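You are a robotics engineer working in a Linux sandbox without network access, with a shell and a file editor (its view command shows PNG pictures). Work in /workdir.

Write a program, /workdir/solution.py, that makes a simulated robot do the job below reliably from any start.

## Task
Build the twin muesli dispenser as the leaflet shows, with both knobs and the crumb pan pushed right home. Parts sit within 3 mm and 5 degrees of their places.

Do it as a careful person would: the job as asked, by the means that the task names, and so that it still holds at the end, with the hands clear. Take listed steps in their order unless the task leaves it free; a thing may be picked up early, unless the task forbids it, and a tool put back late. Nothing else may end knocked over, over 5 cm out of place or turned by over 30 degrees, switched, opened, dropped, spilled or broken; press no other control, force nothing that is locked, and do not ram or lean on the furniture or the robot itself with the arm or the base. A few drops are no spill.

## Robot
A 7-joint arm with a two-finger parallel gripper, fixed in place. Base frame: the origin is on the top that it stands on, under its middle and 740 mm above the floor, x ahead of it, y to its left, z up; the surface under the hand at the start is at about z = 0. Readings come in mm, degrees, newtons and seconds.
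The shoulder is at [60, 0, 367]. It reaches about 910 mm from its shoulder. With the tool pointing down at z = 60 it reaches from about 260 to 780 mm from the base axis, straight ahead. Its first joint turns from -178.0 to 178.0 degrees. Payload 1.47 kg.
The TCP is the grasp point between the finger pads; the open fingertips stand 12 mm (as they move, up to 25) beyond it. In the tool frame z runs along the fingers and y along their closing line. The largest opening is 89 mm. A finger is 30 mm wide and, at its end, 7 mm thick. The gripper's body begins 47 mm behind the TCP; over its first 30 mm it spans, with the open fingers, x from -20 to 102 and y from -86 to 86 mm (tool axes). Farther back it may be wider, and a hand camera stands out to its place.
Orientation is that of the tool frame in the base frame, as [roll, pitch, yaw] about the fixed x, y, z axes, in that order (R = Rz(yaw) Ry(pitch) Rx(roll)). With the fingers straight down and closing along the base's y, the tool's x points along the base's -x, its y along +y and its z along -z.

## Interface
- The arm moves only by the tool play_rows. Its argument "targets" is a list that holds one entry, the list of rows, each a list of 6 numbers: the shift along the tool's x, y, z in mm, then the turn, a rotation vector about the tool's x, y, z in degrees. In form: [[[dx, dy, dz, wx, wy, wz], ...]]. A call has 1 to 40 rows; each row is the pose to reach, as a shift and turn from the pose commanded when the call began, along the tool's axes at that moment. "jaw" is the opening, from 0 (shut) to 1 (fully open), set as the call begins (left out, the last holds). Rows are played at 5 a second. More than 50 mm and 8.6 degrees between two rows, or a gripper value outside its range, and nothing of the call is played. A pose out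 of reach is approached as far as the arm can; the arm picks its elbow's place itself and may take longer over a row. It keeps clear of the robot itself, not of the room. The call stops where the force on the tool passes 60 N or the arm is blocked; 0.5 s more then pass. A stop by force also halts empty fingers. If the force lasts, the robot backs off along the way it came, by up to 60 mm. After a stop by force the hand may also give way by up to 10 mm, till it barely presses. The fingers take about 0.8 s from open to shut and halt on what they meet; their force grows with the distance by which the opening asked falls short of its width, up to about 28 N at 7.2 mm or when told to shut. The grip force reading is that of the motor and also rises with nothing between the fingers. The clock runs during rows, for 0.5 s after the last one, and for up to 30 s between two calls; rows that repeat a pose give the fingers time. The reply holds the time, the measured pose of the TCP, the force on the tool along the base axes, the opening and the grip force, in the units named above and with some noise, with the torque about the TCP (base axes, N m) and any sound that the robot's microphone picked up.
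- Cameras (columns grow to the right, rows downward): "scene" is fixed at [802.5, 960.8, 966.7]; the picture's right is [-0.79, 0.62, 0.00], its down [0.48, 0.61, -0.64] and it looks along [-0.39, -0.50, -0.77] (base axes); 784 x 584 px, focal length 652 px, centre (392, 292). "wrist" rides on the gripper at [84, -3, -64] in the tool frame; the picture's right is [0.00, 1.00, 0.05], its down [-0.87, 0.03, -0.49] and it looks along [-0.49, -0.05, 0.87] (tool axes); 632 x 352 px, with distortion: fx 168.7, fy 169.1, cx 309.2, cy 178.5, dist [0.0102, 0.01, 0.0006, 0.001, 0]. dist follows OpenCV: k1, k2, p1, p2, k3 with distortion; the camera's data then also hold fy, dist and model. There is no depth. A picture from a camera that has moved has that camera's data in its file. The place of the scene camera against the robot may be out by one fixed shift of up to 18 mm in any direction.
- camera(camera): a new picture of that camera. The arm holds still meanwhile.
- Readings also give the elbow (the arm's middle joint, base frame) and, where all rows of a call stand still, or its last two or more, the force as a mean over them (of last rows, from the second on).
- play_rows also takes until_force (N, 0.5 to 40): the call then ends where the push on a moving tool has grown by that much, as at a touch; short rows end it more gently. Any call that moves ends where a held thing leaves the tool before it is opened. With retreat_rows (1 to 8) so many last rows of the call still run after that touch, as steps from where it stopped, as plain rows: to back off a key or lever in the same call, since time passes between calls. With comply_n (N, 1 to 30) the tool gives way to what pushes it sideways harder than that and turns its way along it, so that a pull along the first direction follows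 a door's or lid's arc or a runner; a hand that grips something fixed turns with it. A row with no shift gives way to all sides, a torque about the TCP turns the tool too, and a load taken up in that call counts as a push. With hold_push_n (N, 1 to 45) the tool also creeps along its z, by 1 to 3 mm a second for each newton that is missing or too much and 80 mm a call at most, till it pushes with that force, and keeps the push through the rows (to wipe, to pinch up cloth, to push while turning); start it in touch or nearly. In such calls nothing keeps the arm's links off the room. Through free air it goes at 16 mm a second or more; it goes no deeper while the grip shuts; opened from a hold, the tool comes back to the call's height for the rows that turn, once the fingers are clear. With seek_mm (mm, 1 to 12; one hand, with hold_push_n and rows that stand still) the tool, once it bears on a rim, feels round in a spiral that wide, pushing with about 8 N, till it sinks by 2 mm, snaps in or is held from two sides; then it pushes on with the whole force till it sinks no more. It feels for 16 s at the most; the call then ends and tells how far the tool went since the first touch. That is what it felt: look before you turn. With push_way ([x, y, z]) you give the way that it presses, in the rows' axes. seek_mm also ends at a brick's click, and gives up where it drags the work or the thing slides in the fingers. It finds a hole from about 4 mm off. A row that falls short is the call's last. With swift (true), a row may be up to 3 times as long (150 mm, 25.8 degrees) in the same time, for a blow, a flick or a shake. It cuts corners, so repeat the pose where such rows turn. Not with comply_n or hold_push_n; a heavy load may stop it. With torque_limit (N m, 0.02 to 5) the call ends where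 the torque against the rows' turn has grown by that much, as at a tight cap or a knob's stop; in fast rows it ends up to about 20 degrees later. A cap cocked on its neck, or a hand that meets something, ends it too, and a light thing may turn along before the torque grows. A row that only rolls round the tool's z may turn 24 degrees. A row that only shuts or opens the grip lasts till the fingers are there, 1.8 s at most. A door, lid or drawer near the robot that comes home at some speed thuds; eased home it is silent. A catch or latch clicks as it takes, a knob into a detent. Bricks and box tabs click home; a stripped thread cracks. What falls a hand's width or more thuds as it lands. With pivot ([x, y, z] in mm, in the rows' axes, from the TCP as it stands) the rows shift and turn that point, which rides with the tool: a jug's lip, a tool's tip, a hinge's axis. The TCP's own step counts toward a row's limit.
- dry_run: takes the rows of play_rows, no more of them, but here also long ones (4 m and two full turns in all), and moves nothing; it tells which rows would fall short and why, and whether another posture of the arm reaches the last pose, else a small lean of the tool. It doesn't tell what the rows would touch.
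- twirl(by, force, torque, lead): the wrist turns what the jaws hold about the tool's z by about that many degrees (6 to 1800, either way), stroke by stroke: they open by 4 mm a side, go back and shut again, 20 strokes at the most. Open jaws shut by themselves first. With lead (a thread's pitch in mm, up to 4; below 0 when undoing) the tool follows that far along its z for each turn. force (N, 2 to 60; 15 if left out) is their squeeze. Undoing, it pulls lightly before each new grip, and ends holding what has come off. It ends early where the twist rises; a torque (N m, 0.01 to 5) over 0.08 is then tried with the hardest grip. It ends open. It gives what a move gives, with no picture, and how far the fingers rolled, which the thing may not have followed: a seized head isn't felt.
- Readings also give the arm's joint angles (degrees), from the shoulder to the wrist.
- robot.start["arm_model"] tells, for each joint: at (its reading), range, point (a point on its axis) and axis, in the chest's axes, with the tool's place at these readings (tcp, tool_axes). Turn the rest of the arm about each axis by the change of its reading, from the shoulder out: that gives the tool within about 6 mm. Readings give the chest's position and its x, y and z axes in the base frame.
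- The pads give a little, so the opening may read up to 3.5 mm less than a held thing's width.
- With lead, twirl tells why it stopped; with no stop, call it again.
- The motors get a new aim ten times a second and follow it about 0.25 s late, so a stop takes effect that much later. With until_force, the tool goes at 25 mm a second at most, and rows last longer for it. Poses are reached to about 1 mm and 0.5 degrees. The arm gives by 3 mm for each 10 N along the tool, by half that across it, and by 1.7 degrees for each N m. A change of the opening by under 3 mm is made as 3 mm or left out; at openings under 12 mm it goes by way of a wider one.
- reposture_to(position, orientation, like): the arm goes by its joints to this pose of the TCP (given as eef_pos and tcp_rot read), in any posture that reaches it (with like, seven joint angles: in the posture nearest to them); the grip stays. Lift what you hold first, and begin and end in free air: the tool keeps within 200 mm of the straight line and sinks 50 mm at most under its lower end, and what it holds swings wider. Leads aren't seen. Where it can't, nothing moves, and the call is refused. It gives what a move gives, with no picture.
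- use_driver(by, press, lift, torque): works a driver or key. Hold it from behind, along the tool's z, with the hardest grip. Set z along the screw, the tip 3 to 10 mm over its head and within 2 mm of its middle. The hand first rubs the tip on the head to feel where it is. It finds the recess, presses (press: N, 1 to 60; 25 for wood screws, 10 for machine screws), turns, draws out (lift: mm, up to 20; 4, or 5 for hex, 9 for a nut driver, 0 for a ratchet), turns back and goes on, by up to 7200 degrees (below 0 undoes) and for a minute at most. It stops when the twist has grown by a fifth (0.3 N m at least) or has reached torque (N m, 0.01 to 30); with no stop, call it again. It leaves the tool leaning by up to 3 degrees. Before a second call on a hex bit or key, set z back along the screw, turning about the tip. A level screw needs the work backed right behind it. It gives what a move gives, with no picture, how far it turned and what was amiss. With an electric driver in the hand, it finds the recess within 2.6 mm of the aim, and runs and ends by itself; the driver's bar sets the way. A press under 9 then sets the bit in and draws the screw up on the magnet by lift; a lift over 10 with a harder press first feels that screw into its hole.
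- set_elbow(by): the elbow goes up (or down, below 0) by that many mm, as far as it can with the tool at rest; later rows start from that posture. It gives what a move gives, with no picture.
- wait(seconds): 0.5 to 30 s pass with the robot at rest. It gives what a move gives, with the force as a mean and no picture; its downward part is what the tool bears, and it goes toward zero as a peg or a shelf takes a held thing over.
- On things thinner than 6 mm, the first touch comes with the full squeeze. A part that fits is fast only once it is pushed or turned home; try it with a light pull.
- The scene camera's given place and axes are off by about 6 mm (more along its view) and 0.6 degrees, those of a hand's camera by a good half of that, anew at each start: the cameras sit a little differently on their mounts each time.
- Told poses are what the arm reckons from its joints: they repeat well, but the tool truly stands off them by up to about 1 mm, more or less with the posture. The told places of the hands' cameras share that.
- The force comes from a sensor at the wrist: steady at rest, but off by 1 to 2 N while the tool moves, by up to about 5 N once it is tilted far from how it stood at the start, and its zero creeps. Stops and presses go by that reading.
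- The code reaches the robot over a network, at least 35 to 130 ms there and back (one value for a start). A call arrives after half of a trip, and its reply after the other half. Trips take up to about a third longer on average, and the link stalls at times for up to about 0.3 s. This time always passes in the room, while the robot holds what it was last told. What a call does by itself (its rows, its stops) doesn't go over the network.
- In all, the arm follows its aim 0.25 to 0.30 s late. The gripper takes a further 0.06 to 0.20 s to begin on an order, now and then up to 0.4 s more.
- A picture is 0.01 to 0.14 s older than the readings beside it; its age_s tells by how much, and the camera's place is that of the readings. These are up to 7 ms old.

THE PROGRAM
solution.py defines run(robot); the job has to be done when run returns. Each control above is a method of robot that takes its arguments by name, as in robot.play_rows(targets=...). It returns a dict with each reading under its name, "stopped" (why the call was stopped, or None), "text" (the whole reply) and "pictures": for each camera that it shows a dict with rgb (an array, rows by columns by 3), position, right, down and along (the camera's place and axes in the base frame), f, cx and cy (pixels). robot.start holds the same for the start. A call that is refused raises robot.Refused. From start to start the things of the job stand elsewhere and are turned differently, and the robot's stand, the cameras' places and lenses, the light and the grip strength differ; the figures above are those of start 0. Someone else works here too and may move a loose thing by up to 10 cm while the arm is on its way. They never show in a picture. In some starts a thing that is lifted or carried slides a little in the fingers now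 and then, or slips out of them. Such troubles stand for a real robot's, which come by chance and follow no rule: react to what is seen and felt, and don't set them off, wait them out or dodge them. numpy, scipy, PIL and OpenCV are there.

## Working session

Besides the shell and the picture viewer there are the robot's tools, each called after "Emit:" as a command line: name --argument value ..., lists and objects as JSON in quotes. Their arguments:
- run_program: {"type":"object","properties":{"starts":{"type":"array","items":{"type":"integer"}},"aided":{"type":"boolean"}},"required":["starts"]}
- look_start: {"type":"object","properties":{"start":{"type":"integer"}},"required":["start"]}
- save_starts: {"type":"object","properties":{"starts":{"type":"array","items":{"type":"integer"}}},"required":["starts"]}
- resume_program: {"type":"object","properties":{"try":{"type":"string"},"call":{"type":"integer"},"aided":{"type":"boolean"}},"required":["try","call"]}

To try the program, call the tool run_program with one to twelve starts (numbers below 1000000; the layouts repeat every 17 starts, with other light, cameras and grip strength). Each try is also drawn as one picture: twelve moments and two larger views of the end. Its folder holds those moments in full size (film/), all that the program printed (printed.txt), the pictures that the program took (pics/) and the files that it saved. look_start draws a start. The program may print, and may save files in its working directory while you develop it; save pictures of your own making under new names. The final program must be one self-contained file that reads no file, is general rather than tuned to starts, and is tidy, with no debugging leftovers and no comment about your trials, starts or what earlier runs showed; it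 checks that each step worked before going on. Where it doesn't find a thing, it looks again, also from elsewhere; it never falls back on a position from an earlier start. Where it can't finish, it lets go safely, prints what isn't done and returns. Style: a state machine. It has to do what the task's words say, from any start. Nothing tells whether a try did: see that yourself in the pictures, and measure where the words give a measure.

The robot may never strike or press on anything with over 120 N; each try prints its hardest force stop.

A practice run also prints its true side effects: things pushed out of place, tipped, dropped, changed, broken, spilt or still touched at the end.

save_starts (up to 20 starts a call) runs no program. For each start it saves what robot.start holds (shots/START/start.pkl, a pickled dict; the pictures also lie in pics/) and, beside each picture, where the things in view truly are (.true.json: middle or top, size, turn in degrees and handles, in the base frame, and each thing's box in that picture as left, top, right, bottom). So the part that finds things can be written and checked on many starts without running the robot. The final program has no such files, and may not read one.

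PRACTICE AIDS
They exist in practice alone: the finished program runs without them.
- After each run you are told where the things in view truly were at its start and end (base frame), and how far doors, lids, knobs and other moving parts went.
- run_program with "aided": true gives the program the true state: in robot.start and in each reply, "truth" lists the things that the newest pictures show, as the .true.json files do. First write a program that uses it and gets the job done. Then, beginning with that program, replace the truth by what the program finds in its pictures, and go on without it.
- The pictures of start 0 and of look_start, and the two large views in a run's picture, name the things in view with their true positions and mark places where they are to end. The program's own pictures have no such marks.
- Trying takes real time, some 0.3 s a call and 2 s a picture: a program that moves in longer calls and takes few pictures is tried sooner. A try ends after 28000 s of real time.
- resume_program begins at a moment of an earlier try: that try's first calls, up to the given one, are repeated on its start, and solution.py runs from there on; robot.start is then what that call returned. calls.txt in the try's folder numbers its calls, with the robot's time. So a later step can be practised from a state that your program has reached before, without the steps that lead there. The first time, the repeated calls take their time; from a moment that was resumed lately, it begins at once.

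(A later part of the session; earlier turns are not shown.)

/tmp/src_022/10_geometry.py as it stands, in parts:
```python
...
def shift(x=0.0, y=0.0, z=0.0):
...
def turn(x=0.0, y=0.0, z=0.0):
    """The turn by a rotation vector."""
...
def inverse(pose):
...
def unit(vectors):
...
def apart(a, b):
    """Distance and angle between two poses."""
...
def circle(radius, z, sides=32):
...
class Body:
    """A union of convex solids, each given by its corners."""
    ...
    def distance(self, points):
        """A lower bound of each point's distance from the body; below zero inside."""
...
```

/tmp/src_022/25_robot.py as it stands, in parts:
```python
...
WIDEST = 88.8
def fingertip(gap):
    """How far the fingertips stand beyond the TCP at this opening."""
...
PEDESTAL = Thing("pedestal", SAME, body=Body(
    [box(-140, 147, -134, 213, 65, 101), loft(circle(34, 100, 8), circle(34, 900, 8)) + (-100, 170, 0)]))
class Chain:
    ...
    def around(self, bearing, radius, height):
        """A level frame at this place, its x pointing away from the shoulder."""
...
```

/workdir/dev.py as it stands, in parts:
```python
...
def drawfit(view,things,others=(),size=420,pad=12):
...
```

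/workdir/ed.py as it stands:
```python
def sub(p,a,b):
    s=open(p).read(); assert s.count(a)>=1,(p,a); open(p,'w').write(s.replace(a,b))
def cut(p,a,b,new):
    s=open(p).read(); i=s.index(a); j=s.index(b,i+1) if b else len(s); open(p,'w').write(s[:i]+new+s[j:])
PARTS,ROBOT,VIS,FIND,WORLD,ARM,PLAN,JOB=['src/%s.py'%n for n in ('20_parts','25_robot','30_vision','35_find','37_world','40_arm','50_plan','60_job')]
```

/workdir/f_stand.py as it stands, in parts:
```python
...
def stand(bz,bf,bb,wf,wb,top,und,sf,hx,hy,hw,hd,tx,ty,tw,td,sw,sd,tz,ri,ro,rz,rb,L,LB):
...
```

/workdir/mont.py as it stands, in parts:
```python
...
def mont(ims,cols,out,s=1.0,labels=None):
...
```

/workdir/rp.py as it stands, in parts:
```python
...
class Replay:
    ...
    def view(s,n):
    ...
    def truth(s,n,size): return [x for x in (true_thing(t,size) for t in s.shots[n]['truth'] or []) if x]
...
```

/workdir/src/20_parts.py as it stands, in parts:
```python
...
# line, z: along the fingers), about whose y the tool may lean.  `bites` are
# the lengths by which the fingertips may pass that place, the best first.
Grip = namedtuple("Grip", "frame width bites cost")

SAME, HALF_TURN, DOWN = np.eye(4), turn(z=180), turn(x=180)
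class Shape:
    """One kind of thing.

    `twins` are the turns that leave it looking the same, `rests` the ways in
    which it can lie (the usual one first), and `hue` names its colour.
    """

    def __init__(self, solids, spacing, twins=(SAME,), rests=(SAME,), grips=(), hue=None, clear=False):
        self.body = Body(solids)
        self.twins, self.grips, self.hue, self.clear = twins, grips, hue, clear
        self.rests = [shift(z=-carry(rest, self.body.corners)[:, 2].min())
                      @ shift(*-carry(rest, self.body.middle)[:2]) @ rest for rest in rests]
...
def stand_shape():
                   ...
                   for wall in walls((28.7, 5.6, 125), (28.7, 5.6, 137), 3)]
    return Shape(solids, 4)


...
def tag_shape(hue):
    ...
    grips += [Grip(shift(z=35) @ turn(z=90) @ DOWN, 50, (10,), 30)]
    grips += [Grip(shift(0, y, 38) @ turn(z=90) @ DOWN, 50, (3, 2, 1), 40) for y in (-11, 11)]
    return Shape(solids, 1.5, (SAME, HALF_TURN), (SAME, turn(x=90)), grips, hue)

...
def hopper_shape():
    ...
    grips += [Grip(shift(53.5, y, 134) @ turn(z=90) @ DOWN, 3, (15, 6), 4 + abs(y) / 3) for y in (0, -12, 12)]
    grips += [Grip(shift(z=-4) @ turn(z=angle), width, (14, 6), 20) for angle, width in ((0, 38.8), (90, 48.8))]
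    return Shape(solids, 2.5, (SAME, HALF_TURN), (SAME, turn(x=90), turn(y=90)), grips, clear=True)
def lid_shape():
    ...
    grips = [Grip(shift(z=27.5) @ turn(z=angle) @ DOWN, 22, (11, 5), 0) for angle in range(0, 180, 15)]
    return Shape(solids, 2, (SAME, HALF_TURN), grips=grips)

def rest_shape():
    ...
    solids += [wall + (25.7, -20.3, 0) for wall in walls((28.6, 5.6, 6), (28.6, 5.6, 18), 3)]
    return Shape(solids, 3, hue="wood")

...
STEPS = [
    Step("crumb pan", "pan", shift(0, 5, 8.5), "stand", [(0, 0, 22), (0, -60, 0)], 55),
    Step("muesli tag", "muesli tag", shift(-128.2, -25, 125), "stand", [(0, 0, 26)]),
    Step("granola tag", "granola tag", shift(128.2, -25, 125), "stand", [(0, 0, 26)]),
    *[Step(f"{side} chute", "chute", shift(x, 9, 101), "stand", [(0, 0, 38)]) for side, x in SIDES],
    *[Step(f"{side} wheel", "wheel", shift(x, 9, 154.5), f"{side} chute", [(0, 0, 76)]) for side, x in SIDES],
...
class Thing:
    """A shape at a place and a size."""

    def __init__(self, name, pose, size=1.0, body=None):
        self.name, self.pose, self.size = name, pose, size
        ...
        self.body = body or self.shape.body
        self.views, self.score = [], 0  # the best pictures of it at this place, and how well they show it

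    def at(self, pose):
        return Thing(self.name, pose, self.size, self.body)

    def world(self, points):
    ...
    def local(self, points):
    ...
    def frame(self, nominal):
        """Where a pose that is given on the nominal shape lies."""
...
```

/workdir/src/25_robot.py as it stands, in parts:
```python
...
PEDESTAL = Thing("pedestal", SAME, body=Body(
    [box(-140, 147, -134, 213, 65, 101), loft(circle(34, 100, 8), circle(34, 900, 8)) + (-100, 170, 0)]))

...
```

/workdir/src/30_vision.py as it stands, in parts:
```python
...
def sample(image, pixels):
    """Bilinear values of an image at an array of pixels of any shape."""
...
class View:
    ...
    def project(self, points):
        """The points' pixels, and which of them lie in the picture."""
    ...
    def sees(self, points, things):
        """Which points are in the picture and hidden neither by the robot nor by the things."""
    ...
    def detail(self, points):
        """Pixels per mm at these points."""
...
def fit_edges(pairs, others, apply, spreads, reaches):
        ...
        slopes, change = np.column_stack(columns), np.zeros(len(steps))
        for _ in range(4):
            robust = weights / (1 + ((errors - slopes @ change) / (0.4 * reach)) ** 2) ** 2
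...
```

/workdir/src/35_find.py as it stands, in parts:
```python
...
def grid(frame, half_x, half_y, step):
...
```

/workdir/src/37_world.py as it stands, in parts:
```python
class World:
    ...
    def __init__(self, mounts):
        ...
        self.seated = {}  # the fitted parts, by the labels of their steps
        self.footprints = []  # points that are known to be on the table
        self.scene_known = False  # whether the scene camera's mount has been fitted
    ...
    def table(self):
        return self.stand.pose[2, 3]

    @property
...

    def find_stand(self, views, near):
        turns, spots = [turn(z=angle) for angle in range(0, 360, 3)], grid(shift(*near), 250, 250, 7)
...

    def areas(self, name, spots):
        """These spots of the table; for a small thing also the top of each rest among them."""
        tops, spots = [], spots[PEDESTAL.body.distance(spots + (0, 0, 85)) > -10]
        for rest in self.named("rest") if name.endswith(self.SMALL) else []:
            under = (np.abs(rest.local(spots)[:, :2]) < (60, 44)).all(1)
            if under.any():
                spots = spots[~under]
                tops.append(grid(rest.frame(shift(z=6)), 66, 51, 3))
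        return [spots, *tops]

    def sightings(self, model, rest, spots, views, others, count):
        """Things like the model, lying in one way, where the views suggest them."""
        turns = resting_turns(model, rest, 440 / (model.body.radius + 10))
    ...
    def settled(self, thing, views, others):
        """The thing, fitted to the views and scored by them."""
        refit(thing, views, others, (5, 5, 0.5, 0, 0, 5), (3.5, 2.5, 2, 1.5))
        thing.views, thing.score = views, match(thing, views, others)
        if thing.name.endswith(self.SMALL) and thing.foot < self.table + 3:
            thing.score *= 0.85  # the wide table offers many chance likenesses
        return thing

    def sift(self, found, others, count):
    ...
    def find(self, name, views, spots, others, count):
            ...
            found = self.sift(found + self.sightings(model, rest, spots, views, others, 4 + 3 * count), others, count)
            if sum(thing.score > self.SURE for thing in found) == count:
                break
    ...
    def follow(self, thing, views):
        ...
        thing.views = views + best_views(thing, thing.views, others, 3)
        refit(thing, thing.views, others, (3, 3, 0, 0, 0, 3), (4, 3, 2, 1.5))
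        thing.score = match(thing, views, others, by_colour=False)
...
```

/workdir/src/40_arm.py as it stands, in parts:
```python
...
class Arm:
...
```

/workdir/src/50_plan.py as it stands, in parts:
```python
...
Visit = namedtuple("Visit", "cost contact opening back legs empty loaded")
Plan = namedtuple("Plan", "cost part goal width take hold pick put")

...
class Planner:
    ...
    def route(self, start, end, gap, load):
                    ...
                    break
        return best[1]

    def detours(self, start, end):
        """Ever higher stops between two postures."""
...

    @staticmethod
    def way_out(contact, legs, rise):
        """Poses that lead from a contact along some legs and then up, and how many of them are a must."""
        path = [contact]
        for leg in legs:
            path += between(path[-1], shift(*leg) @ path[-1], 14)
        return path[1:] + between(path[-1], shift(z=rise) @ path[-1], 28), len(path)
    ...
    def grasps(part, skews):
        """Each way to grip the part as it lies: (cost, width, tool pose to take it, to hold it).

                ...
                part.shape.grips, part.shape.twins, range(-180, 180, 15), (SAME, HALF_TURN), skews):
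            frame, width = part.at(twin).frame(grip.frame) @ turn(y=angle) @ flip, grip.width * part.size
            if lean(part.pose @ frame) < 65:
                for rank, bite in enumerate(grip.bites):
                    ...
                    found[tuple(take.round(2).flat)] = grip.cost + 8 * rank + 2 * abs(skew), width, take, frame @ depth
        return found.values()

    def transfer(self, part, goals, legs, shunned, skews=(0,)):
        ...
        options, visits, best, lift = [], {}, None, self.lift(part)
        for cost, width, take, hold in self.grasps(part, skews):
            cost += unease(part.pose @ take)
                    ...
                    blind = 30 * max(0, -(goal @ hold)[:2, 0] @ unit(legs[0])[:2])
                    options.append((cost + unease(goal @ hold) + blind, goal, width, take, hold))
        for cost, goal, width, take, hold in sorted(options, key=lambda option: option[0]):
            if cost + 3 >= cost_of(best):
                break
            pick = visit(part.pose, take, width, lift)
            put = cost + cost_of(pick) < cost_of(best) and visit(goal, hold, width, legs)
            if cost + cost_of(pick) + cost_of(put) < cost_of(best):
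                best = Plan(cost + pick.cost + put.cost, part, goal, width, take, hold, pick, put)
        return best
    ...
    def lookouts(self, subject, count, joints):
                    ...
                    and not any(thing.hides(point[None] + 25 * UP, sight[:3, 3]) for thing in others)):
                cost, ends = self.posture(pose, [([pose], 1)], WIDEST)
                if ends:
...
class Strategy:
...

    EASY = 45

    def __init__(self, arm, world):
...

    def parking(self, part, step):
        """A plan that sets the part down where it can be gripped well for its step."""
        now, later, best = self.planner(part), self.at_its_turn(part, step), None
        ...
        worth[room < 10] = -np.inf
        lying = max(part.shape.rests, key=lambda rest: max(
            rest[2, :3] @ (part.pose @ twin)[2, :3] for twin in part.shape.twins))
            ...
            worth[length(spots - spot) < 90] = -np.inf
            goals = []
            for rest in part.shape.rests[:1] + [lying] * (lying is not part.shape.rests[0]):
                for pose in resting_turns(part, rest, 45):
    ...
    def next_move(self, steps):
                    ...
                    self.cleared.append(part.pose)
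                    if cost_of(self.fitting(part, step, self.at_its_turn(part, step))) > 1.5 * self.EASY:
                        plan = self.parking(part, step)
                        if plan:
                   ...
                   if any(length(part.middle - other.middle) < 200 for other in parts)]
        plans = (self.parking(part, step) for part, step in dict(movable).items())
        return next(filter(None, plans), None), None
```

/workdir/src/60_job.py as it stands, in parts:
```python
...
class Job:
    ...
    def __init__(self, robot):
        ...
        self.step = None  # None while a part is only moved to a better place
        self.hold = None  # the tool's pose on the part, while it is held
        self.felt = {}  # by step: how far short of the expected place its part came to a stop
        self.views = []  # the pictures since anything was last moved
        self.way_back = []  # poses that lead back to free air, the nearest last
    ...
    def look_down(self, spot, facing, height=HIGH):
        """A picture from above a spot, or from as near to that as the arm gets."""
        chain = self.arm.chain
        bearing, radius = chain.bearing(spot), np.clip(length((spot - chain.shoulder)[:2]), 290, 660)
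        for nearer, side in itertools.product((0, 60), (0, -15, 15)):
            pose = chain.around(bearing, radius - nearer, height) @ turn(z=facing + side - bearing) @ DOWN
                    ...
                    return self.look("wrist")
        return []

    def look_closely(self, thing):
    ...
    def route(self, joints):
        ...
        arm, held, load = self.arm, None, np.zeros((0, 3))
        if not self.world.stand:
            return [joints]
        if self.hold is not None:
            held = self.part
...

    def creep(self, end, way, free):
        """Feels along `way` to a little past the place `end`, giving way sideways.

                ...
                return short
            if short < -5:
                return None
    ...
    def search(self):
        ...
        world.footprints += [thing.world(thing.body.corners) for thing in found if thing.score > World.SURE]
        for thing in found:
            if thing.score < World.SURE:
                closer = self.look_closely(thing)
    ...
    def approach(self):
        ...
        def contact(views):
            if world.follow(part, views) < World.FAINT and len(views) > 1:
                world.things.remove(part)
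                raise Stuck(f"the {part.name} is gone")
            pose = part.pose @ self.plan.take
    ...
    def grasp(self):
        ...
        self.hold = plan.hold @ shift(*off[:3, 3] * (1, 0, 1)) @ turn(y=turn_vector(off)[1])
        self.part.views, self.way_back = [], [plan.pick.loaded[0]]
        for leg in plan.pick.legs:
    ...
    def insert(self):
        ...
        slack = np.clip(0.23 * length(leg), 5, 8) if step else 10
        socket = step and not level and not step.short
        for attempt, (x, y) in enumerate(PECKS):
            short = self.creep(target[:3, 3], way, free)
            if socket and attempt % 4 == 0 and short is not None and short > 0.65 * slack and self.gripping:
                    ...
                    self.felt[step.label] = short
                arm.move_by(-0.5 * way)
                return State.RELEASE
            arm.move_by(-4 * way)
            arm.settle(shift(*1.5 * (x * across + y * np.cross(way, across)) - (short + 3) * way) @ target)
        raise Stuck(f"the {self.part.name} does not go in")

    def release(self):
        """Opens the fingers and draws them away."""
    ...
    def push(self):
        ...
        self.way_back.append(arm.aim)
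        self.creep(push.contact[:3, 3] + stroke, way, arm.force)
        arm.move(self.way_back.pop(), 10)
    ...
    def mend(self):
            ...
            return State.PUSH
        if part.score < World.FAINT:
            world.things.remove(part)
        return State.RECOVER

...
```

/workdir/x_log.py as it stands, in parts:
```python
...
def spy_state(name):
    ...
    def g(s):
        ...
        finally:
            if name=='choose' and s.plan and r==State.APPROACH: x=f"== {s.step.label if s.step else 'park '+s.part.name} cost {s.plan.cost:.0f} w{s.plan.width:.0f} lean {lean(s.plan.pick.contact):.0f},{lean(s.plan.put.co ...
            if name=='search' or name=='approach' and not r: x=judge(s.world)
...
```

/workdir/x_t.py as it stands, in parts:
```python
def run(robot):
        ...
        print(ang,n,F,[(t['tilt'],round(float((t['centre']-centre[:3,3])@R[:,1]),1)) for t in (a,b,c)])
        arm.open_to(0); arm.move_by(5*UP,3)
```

```bash
cd /workdir; export OMP_NUM_THREADS=1 OPENBLAS_NUM_THREADS=1; cat > t.py <<'E'
from ed import *
# ---- parts
sub(PARTS,'''# the lengths by which the fingertips may pass that place, the best first.
Grip = namedtuple("Grip", "frame width bites cost")''','''# the lengths by which the fingertips may pass that place, the best first.  A
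# `shallow` grip takes the edges of a flat thing with the pads' foremost corners.
Grip = namedtuple("Grip", "frame width bites cost shallow", defaults=[False])''')
sub(PARTS,'''    which it can lie (the usual one first), and `hue` names its colour.
    """

    def __init__(self, solids, spacing, twins=(SAME,), rests=(SAME,), grips=(), hue=None, clear=False):
        self.body = Body(solids)
        self.twins, self.grips, self.hue, self.clear = twins, grips, hue, clear
''','''    which it can lie (the usual one first), and `hue` names its colour.  Other things
    can lie on its `ledges`, each given by its middle, half its width and half its depth.
    """

    def __init__(self, solids, spacing, twins=(SAME,), rests=(SAME,), grips=(), hue=None, clear=False, ledges=()):
        self.body = Body(solids)
        self.twins, self.grips, self.hue, self.clear, self.ledges = twins, grips, hue, clear, ledges
''')
sub(PARTS,"    return Shape(solids, 4)\n","    return Shape(solids, 4, ledges=[((0, 17, 125), 160, 53), ((0, 0, 8.5), 160, 85)])\n")
sub(PARTS,'''    grips += [Grip(shift(0, y, 38) @ turn(z=90) @ DOWN, 50, (3, 2, 1), 40) for y in (-11, 11)]
''','''    grips += [Grip(shift(0, 4, z) @ turn(x=90) @ turn(z=90), 50, (4,), 40 + abs(z - 34), True) for z in (34, 40, 22, 8)]
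    grips += [Grip(shift(x, 4, 22.5) @ turn(x=90), 45, (4,), 60 + abs(x), True) for x in (0, -18, 18)]
''')
sub(PARTS,"width, (14, 6), 20)","width, (11, 6), 20)")
sub(PARTS,"    return Shape(solids, 2, (SAME, HALF_TURN), grips=grips)","    return Shape(solids, 2, (SAME, HALF_TURN), grips=grips, ledges=[((0, 0, 11), 57, 44)])")
sub(PARTS,'''    return Shape(solids, 3, hue="wood")''','''    return Shape(solids, 3, hue="wood", ledges=[((0, 0, 6), 60, 44)])''')
# ---- world
sub(WORLD,'''        self.footprints = []''','''        self.dropped = set()  # the kinds of which a part has fallen, so that it may lie any way
        self.footprints = []''')
sub(WORLD,"        return self.stand.pose[2, 3]\n","        return self.stand.pose[2, 3] if self.stand else 0.0\n")
cut(WORLD,"    def areas(self","    def sightings",'''    def areas(self, name, spots):
        """These spots of the table, and the ledges among them on which such a thing may lie."""
        tops, spots = [], spots[PEDESTAL.body.distance(spots + (0, 0, 85)) > -10]
        for host in self.things if name in self.dropped else self.named("rest") * name.endswith(self.SMALL):
            for middle, half_x, half_y in host.shape.ledges:
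                under = (np.abs(host.local(spots) - middle)[:, :2] < (half_x, half_y)).all(1)
                if under.any():
                    tops.append(grid(host.frame(shift(*middle)), half_x + 6, half_y + 7, 3))
                    spots = spots[~under | (middle[2] > 20)]
        return [spots, *tops]

''')
sub(WORLD,'''        refit(thing, views, others, (5, 5, 0.5, 0, 0, 5), (3.5, 2.5, 2, 1.5))
        thing.views, thing.score = views, match(thing, views, others)
        if thing.name.endswith(self.SMALL) and thing.foot < self.table + 3:
            thing.score *= 0.85  # the wide table offers many chance likenesses
        return thing
''','''        refit(thing, views, others, (5, 5, 4, 6, 6, 5) if thing.askew else (5, 5, 0.5, 0, 0, 5), (3.5, 2.5, 2, 1.5))
        thing.views, thing.score = views, match(thing, views, others)
        strayed = thing.name.endswith(self.SMALL) and thing.foot < self.table + 3
        if thing.askew or (strayed and thing.name not in self.dropped):
            thing.score *= 0.87  # so many poses offer many chance likenesses
        return thing

    def leanings(self, thing, others):
        """Sightings like this one, but tilted as if it leant on something."""
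        found = []
        for side, tilt in itertools.product(range(0, 360, 45), (14, 32)):
            tip = turn(z=side) @ turn(x=tilt) @ turn(z=-side)
            guess = thing.at(shift(*thing.middle) @ tip @ shift(*-thing.middle) @ thing.pose)
            guess.pose, guess.askew = shift(z=thing.foot - guess.foot) @ guess.pose, True
            found.append(self.settled(guess, thing.views, others))
        return [guess for guess in found if guess.foot > self.table - 2]
''')
sub(WORLD,'''        for thing in found:
            thing.views = [view.source''','''        if found and name in self.dropped:
            found = self.sift(found + self.leanings(found[-1], others), others, count)
        for thing in found:
            thing.views = [view.source''')
sub(WORLD,"            if sum(thing.score > self.SURE for thing in found) == count:","            if sum(thing.score > self.SURE for thing in found) == count and name not in self.dropped:")
sub(WORLD,"refit(thing, thing.views, others, (3, 3, 0, 0, 0, 3), (4, 3, 2, 1.5))","refit(thing, thing.views, others, (3, 3, *[2 * thing.askew] * 3, 3), (4, 3, 2, 1.5))")
sub(WORLD,'''    @staticmethod
    def clash(thing, other):
        """Whether two things cannot both be where they seem to be."""
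        if (thing.shape.hue == "wood") != (other.shape.hue == "wood"):
            return False
''','''    def clash(self, thing, other):
        """Whether two things cannot both be where they seem to be."""
        if (thing.shape.hue == "wood") != (other.shape.hue == "wood"):
            return False
        if thing.name in self.dropped and thing.name != other.name:
            return other.body.distance(other.local(thing.world(thing.shape.core))).min() < -3.5
''')
sub(PARTS,'''        self.views, self.score = [], 0  # the best pictures of it at this place, and how well they show it

    def at(self, pose):
        return Thing(self.name, pose, self.size, self.body)
''','''        self.askew = askew  # whether it leans on something, rather than lying in one of its ways
        self.views, self.score = [], 0  # the best pictures of it at this place, and how well they show it

    def at(self, pose):
        return Thing(self.name, pose, self.size, self.body, self.askew)
''')
sub(PARTS,"size=1.0, body=None):","size=1.0, body=None, askew=False):")
# ---- planner
sub(PLAN,'"cost part goal width take hold pick put")','"cost part goal grip take hold pick put")')
sub(PLAN,"(cost, width, tool pose to take it, to hold it)","(cost, grip, tool pose to take it, to hold it)")
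cut(PLAN,"            frame, width = part.at(twin)","        return found.values()",'''            frame = part.at(twin).frame(grip.frame) @ turn(y=angle) @ shift(x=12 * grip.shallow * np.sign(angle)) @ flip
            if lean(part.pose @ frame) < 65:
                grip = grip._replace(width=grip.width * part.size)
                for rank, bite in enumerate(grip.bites):
                    depth = shift(z=bite * part.size - fingertip(grip.width))
                    take = frame @ turn(x=skew) @ depth
                    found[tuple(take.round(2).flat)] = grip.cost + 8 * rank + 2 * abs(skew), grip, take, frame @ depth
''')
sub(PLAN,"            if lean(part.pose @ frame) < 65:","            if lean(part.pose @ frame) < 65 and not (grip.shallow and skew):")
sub(PLAN,"for cost, width, take, hold in self.grasps","for cost, grip, take, hold in self.grasps")
sub(PLAN,"+ blind, goal, width, take, hold))","+ blind, goal, grip, take, hold))")
sub(PLAN,"for cost, goal, width, take, hold in sorted","for cost, goal, grip, take, hold in sorted")
sub(PLAN,"visit(part.pose, take, width, lift)","visit(part.pose, take, grip.width, lift)")
sub(PLAN,"visit(goal, hold, width, legs)","visit(goal, hold, grip.width, legs)")
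sub(PLAN,"part, goal, width, take, hold, pick, put)","part, goal, grip, take, hold, pick, put)")
sub(PLAN,'''    @staticmethod
    def way_out(''','''    def viewpoint(self, pose):
        """The same for the open hand at one pose."""
        return self.posture(pose, [([pose], 1)], WIDEST)

    @staticmethod
    def way_out(''')
sub(PLAN,"cost, ends = self.posture(pose, [([pose], 1)], WIDEST)","cost, ends = self.viewpoint(pose)")
cut(PLAN,"        lying = max(part.shape.rests","        for _ in range(4):","")
cut(PLAN,"            goals = []\n","        return best\n\n    def next_move",'''            for rest in part.shape.rests:
                parked = [part.at(shift(*spot) @ pose) for pose in resting_turns(part, rest, 45)]
                goals = [thing.pose @ twin for thing in parked
                         if cost_of(self.fitting(thing, step, later)) < limit for twin in part.shape.twins]
                best = now.transfer(part, goals, self.world.legs(None), self.shunned, (0, -15, 15))
                if best:
                    break
''')
sub(PLAN,'''    def parking(self, part, step):
        """A plan that sets the part down where it can be gripped well for its step."""''','''    def parking(self, part, step, limit):
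        """A plan that sets the part down where its step will cost less than the limit."""''')
sub(PLAN,"plan = self.parking(part, step)","plan = self.parking(part, step, self.EASY)")
sub(PLAN,"> 1.5 * self.EASY:","> self.EASY:")
sub(PLAN,"    EASY = 45\n","    EASY, HARD = 68, 160  # costs of plans\n")
sub(PLAN,"plans = (self.parking(part, step) for part, step in dict(movable).items())","plans = (self.parking(part, step, limit) for part, step in dict(movable).items()\n                 for limit in (self.EASY, self.HARD))")
sub(ROBOT,"circle(34, 100, 8), circle(34, 900, 8)","circle(46, 100, 8), circle(46, 900, 8)")
# ---- job
sub(JOB,"plan.width","plan.grip.width")
sub(JOB,'''        return max(1.2, self.plan.grip.width - 5) < self.arm.gap < self.plan.grip.width + 3.5
''','''        """Whether the opening fits the part, which may at first lie askew between the pads."""
        width, skew = self.plan.grip.width, apart(self.plan.take, self.plan.hold)[1]
        return max(1.2, width - 5) < self.arm.gap < width + 3.5 + 0.7 * skew
''')
cut(JOB,"        for nearer, side in itertools.product((0, 60)","        return []\n",'''        for nearer, side in itertools.product((0, 60 if radius > 450 else -60), (0, -15, 15)):
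            cost, ends = planner.viewpoint(chain.around(bearing, radius - nearer, height)
                                           @ turn(z=facing + side - bearing) @ DOWN)
            if cost < 50 and self.route(ends[0][1]):
                self.travel(*ends[0])
                return self.look("wrist")
''')
sub(JOB,"        chain = self.arm.chain\n        bearing, radius","        chain, planner = self.arm.chain, self.strategy.planner()\n        bearing, radius")
sub(JOB,'''        if not self.world.stand:
            return [joints]
''','')
sub(JOB,'''        arm.open_to(0)
        if not self.gripping:
            arm.open_to(plan.pick.opening)
''','''        if plan.grip.shallow:  # feel for the ground first
            arm.open_to(plan.grip.width + 5)
            free = arm.force
            self.creep(arm.pose[:3, 3], -UP, free, 4)
            arm.move_by((0.5 + 2 * GIVE * (arm.force - free)[2]) * UP)
        arm.open_to(0)
        if not self.gripping:
            arm.open_to(plan.pick.opening)
''')
sub(JOB,'''    def creep(self, end, way, free):
        """Feels along `way` to a little past the place `end`, giving way sideways.''','''    def creep(self, end, way, free, past):
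        """Feels along `way` to `past` mm beyond the place `end`, giving way sideways.''')
sub(JOB,"if short < -5:","if short < -past:")
sub(JOB,"self.creep(target[:3, 3], way, free)","self.creep(target[:3, 3], way, free, past)")
sub(JOB,"        socket = step and not level and not step.short\n","        socket, past = step and not level and not step.short, 5 if level else 9\n")
sub(JOB,"+ stroke, way, arm.force)","+ stroke, way, arm.force, 5)")
sub(JOB,'''                arm.move_by(-0.5 * way)
                return State.RELEASE
''','''                arm.move_by(-0.5 * way)
                if step and step.part.endswith("tag"):
                    self.prop(free)
                return State.RELEASE
''')
sub(JOB,'''    def release(self):''','''    def prop(self, free):
        """Leans a tag a little on the back of its slot.  That centres its foot, so it cannot tip far."""
        arm, (across, back, _) = self.arm, self.world.stand.pose[:3, :3].T
        pivot = (arm.aim @ inverse(self.hold))[:3, 3] + 6 * UP
        arm.move(shift(*pivot + 0.4 * UP) @ turn(*-2.3 * across) @ shift(*-pivot) @ arm.aim)
        for _ in range(12):
            if (free - arm.force) @ back < 0.8:
                arm.move_by(0.2 * back)

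    def release(self):''')
sub(JOB,'''                self.hold = None
                world.things.remove(self.part)
''','''                self.hold = None
                world.lose(self.part)
''')
sub(JOB,'''        if part.score < World.FAINT:
            world.things.remove(part)
''','''        part.askew = True
        if part.score < World.FAINT:
            world.lose(part)
''')
sub(JOB,"                world.things.remove(part)\n                raise Stuck","                world.lose(part)\n                raise Stuck")
sub(JOB,"self.part.views, self.way_back = [], [plan.pick.loaded[0]]","self.part.views, self.part.askew, self.way_back = [], False, [plan.pick.loaded[0]]")
sub(WORLD,'''    def find_stand(self''','''    def lose(self, part):
        self.things.remove(part)
        self.dropped.add(part.name)

    def find_stand(self''')
sub('x_log.py',"s.plan.width","s.plan.grip.width")
E
python3 t.py; cat t_plan.py; cat > t.py <<'E'
from t_sv import *
R=Replay('024_start37'); w,_=R.world(max(R.shots)); w.scene_known=True; T=R.truth(max(R.shots),w.stand.size)
w0,_=R.world(283); V=[R.view(n) for n in R.shots if 245<n<280]
for ww in (w0,w):
    ww.footprints=[t.world(t.body.corners) for t in ww.things]; ww.scene_known=True
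p=w0.named('granola tag')[0]; w0.lose(p); t=time.time(); p,=w0.find_missing(V); print(p.middle,p.score,p.askew,np.degrees(np.arccos(p.pose[2,2])),time.time()-t)
mont([drawfit(v,[p],[],300,30) for v in best_views(p,V,[],3)],3,'v/a.png')
w.things.remove(w.named('granola tag')[0]); w.things.append(p)
for ww in (w0,w):
    S=Strategy(R.arm,ww); S.cleared=[t.pose for t in ww.things]; t=time.time(); plan,step=S.next_move(STEPS[2:]); print(plan and (plan.part.name,plan.cost,plan.grip.width,plan.grip.shallow,lean(plan.pick.contact),lean(plan.put.contact),plan.goal.round(1)),step and step.label,time.time()-t)
E
python3 t.py
```

```text
from tr import *
for i in map(int,sys.argv[1:]):
    arm,T,st=world_of(i); w=World(arm.mounts); w.stand,w.things=st,T; w.footprints=[t.world(t.body.corners) for t in T]; q=arm.joints; t0=time.time(); print(i,end=': ')
    S=Strategy(arm,w)
    for n in range(20):
        steps=[s for s in STEPS if s.label not in w.seated]
        if not steps: break
        r,step=S.next_move(steps)
        if r:
            p=r.part
            a=S.planner().route(q,r.pick.empty[1],r.pick.opening,np.zeros((0,3)))
            b=S.planner(p).route(r.pick.loaded[1],r.put.loaded[1],r.width,p.at(inverse(r.hold)).world(thinned(p.shape.skin,300))); q=r.put.empty[1]
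            if r.cost>30 or not a or not b or not step: print(('' if step else 'PARK ')+f"{p.name[:4]} {r.cost:.0f}(w{r.width/p.size:.0f} L{lean(r.pick.contact):.0f},{lean(r.put.contact):.0f};{r.pick.cost:.0f},{r.put.cost:.0f} j5 {r.pick.empty[1][4]:.0f})",f"[{len(a) if a else 'X'}{len(b) if b else 'X'}]",end=' ')
        else: step=steps[0]; p=w.loose(step.part)[0]; print(step.part,'NONE',end=' ')
        if step: p.pose=w.seat(step); w.seated[step.label]=p
        else: p.pose=r.goal
    print('t',round(time.time()-t0),flush=True)
[ 487.76 -183.6     4.89] 0.43407921844156167 True 72.61231823359032 9.64529538154602
('granola tag', np.float64(124.91123874761283), np.float64(45.00615869274803), True, np.float64(21.013653998154535), np.float64(14.999999999999996), array([[  0.7,  -0. ,   0.7, 454.9],
       [  0.7,   0. ,  -0.7, 248.6],
       [  0. ,   1. ,   0. ,  -8.6],
       [  0. ,   0. ,   0. ,   1. ]])) None 48.288686990737915
('granola tag', np.float64(99.87867547934405), np.float64(50.00684299194226), True, np.float64(27.727394381215507), np.float64(45.00000000000001), array([[  0.2,   1. ,   0. , 249.5],
       [ -1. ,   0.2,   0. , 337.5],
       [  0. ,   0. ,   1. , 114.4],
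       [  0. ,   0. ,   0. ,   1. ]])) granola tag 1.2127068042755127
```

View /workdir/v/a.png

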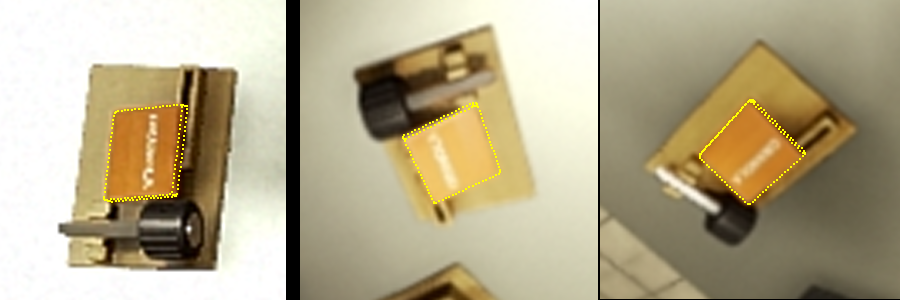

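```bash
cd /workdir; export OMP_NUM_THREADS=1 OPENBLAS_NUM_THREADS=1; sed -i 's/r\.width/r.grip.width/g' t_plan.py; cat > t.py <<'E'
from t_sv import *
ims=[]; x,z=np.meshgrid(np.arange(-27,27,.3),np.arange(48,-3,-.3))
for run in ('024_start37','024_start50','024_start42'):
    R=Replay(run); n0=[n for n,s in R.shots.items() if s['state']=='approach'][0]; w,_=R.world(n0); V=[R.view(n) for n in R.shots if n<n0]
    for p in w.named('muesli tag','granola tag'):
        v=max(V,key=lambda v:v.sees(p.world([(0,0,30)]),[])[0]*v.detail(p.middle)*abs(unit(p.local(v.eye))[1]))
        s=np.sign(p.local(v.eye)[1]); im=sample(v.rgb,v.project(p.world(np.stack([-s*x,0*x+2*s,z],-1)))[0]); ims.append(im[:,:,::-1].copy())
        pr=im[:,40:140].min(2).mean(1); k=pr[20:120].argmax()+20; print(round(z[k,0],1),end=' ')
mont(ims,6,'v/a.png')
E
python3 t.py
```

```text
29.4 29.4 28.8 29.1 30.6 30.3 
```

View /workdir/v/a.png

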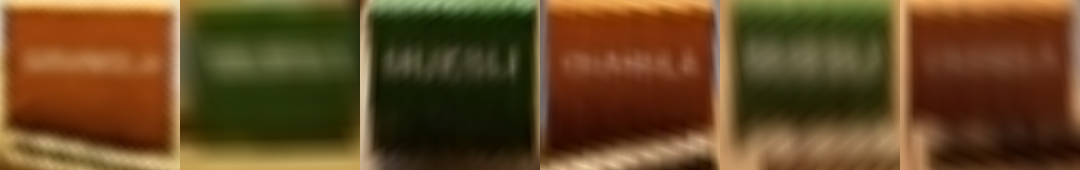

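```bash
cd /workdir; ls; wc -l src/*.py; cat ed.py; cat build.py
```

```text
a.txt
b.txt
base.py
both.sh
build.py
crop.py
dev.py
ed.py
f_more.py
f_parts.py
f_stand.py
m14.pkl
mont.py
pics
rp.py
runs
shapefit.py
shots
solution.py
src
start0
t.py
t_creep.py
t_end.py
t_find.py
t_held.py
t_hist.py
t_plan.py
t_slide.py
t_sv.py
tr.py
truemounts.pkl
v
x_aid.py
x_log.py
x_stop.py
x_survey.py
x_t.py
    20 src/00_head.py
   185 src/10_geometry.py
   192 src/20_parts.py
   136 src/25_robot.py
   210 src/30_vision.py
   144 src/35_find.py
   299 src/37_world.py
    99 src/40_arm.py
   354 src/50_plan.py
   429 src/60_job.py
  2068 total
def sub(p,a,b):
    s=open(p).read(); assert s.count(a)>=1,(p,a); open(p,'w').write(s.replace(a,b))
def cut(p,a,b,new):
    s=open(p).read(); i=s.index(a); j=s.index(b,i+1) if b else len(s); open(p,'w').write(s[:i]+new+s[j:])
PARTS,ROBOT,VIS,FIND,WORLD,ARM,PLAN,JOB=['src/%s.py'%n for n in ('20_parts','25_robot','30_vision','35_find','37_world','40_arm','50_plan','60_job')]
import glob,sys
s='\n\n'.join(open(f).read() for f in sorted(glob.glob('/workdir/src/*.py'))+sys.argv[1:])
open('/workdir/solution.py','w').write(s); compile(s,'s','exec'); print(len(s.splitlines()),'lines')
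```

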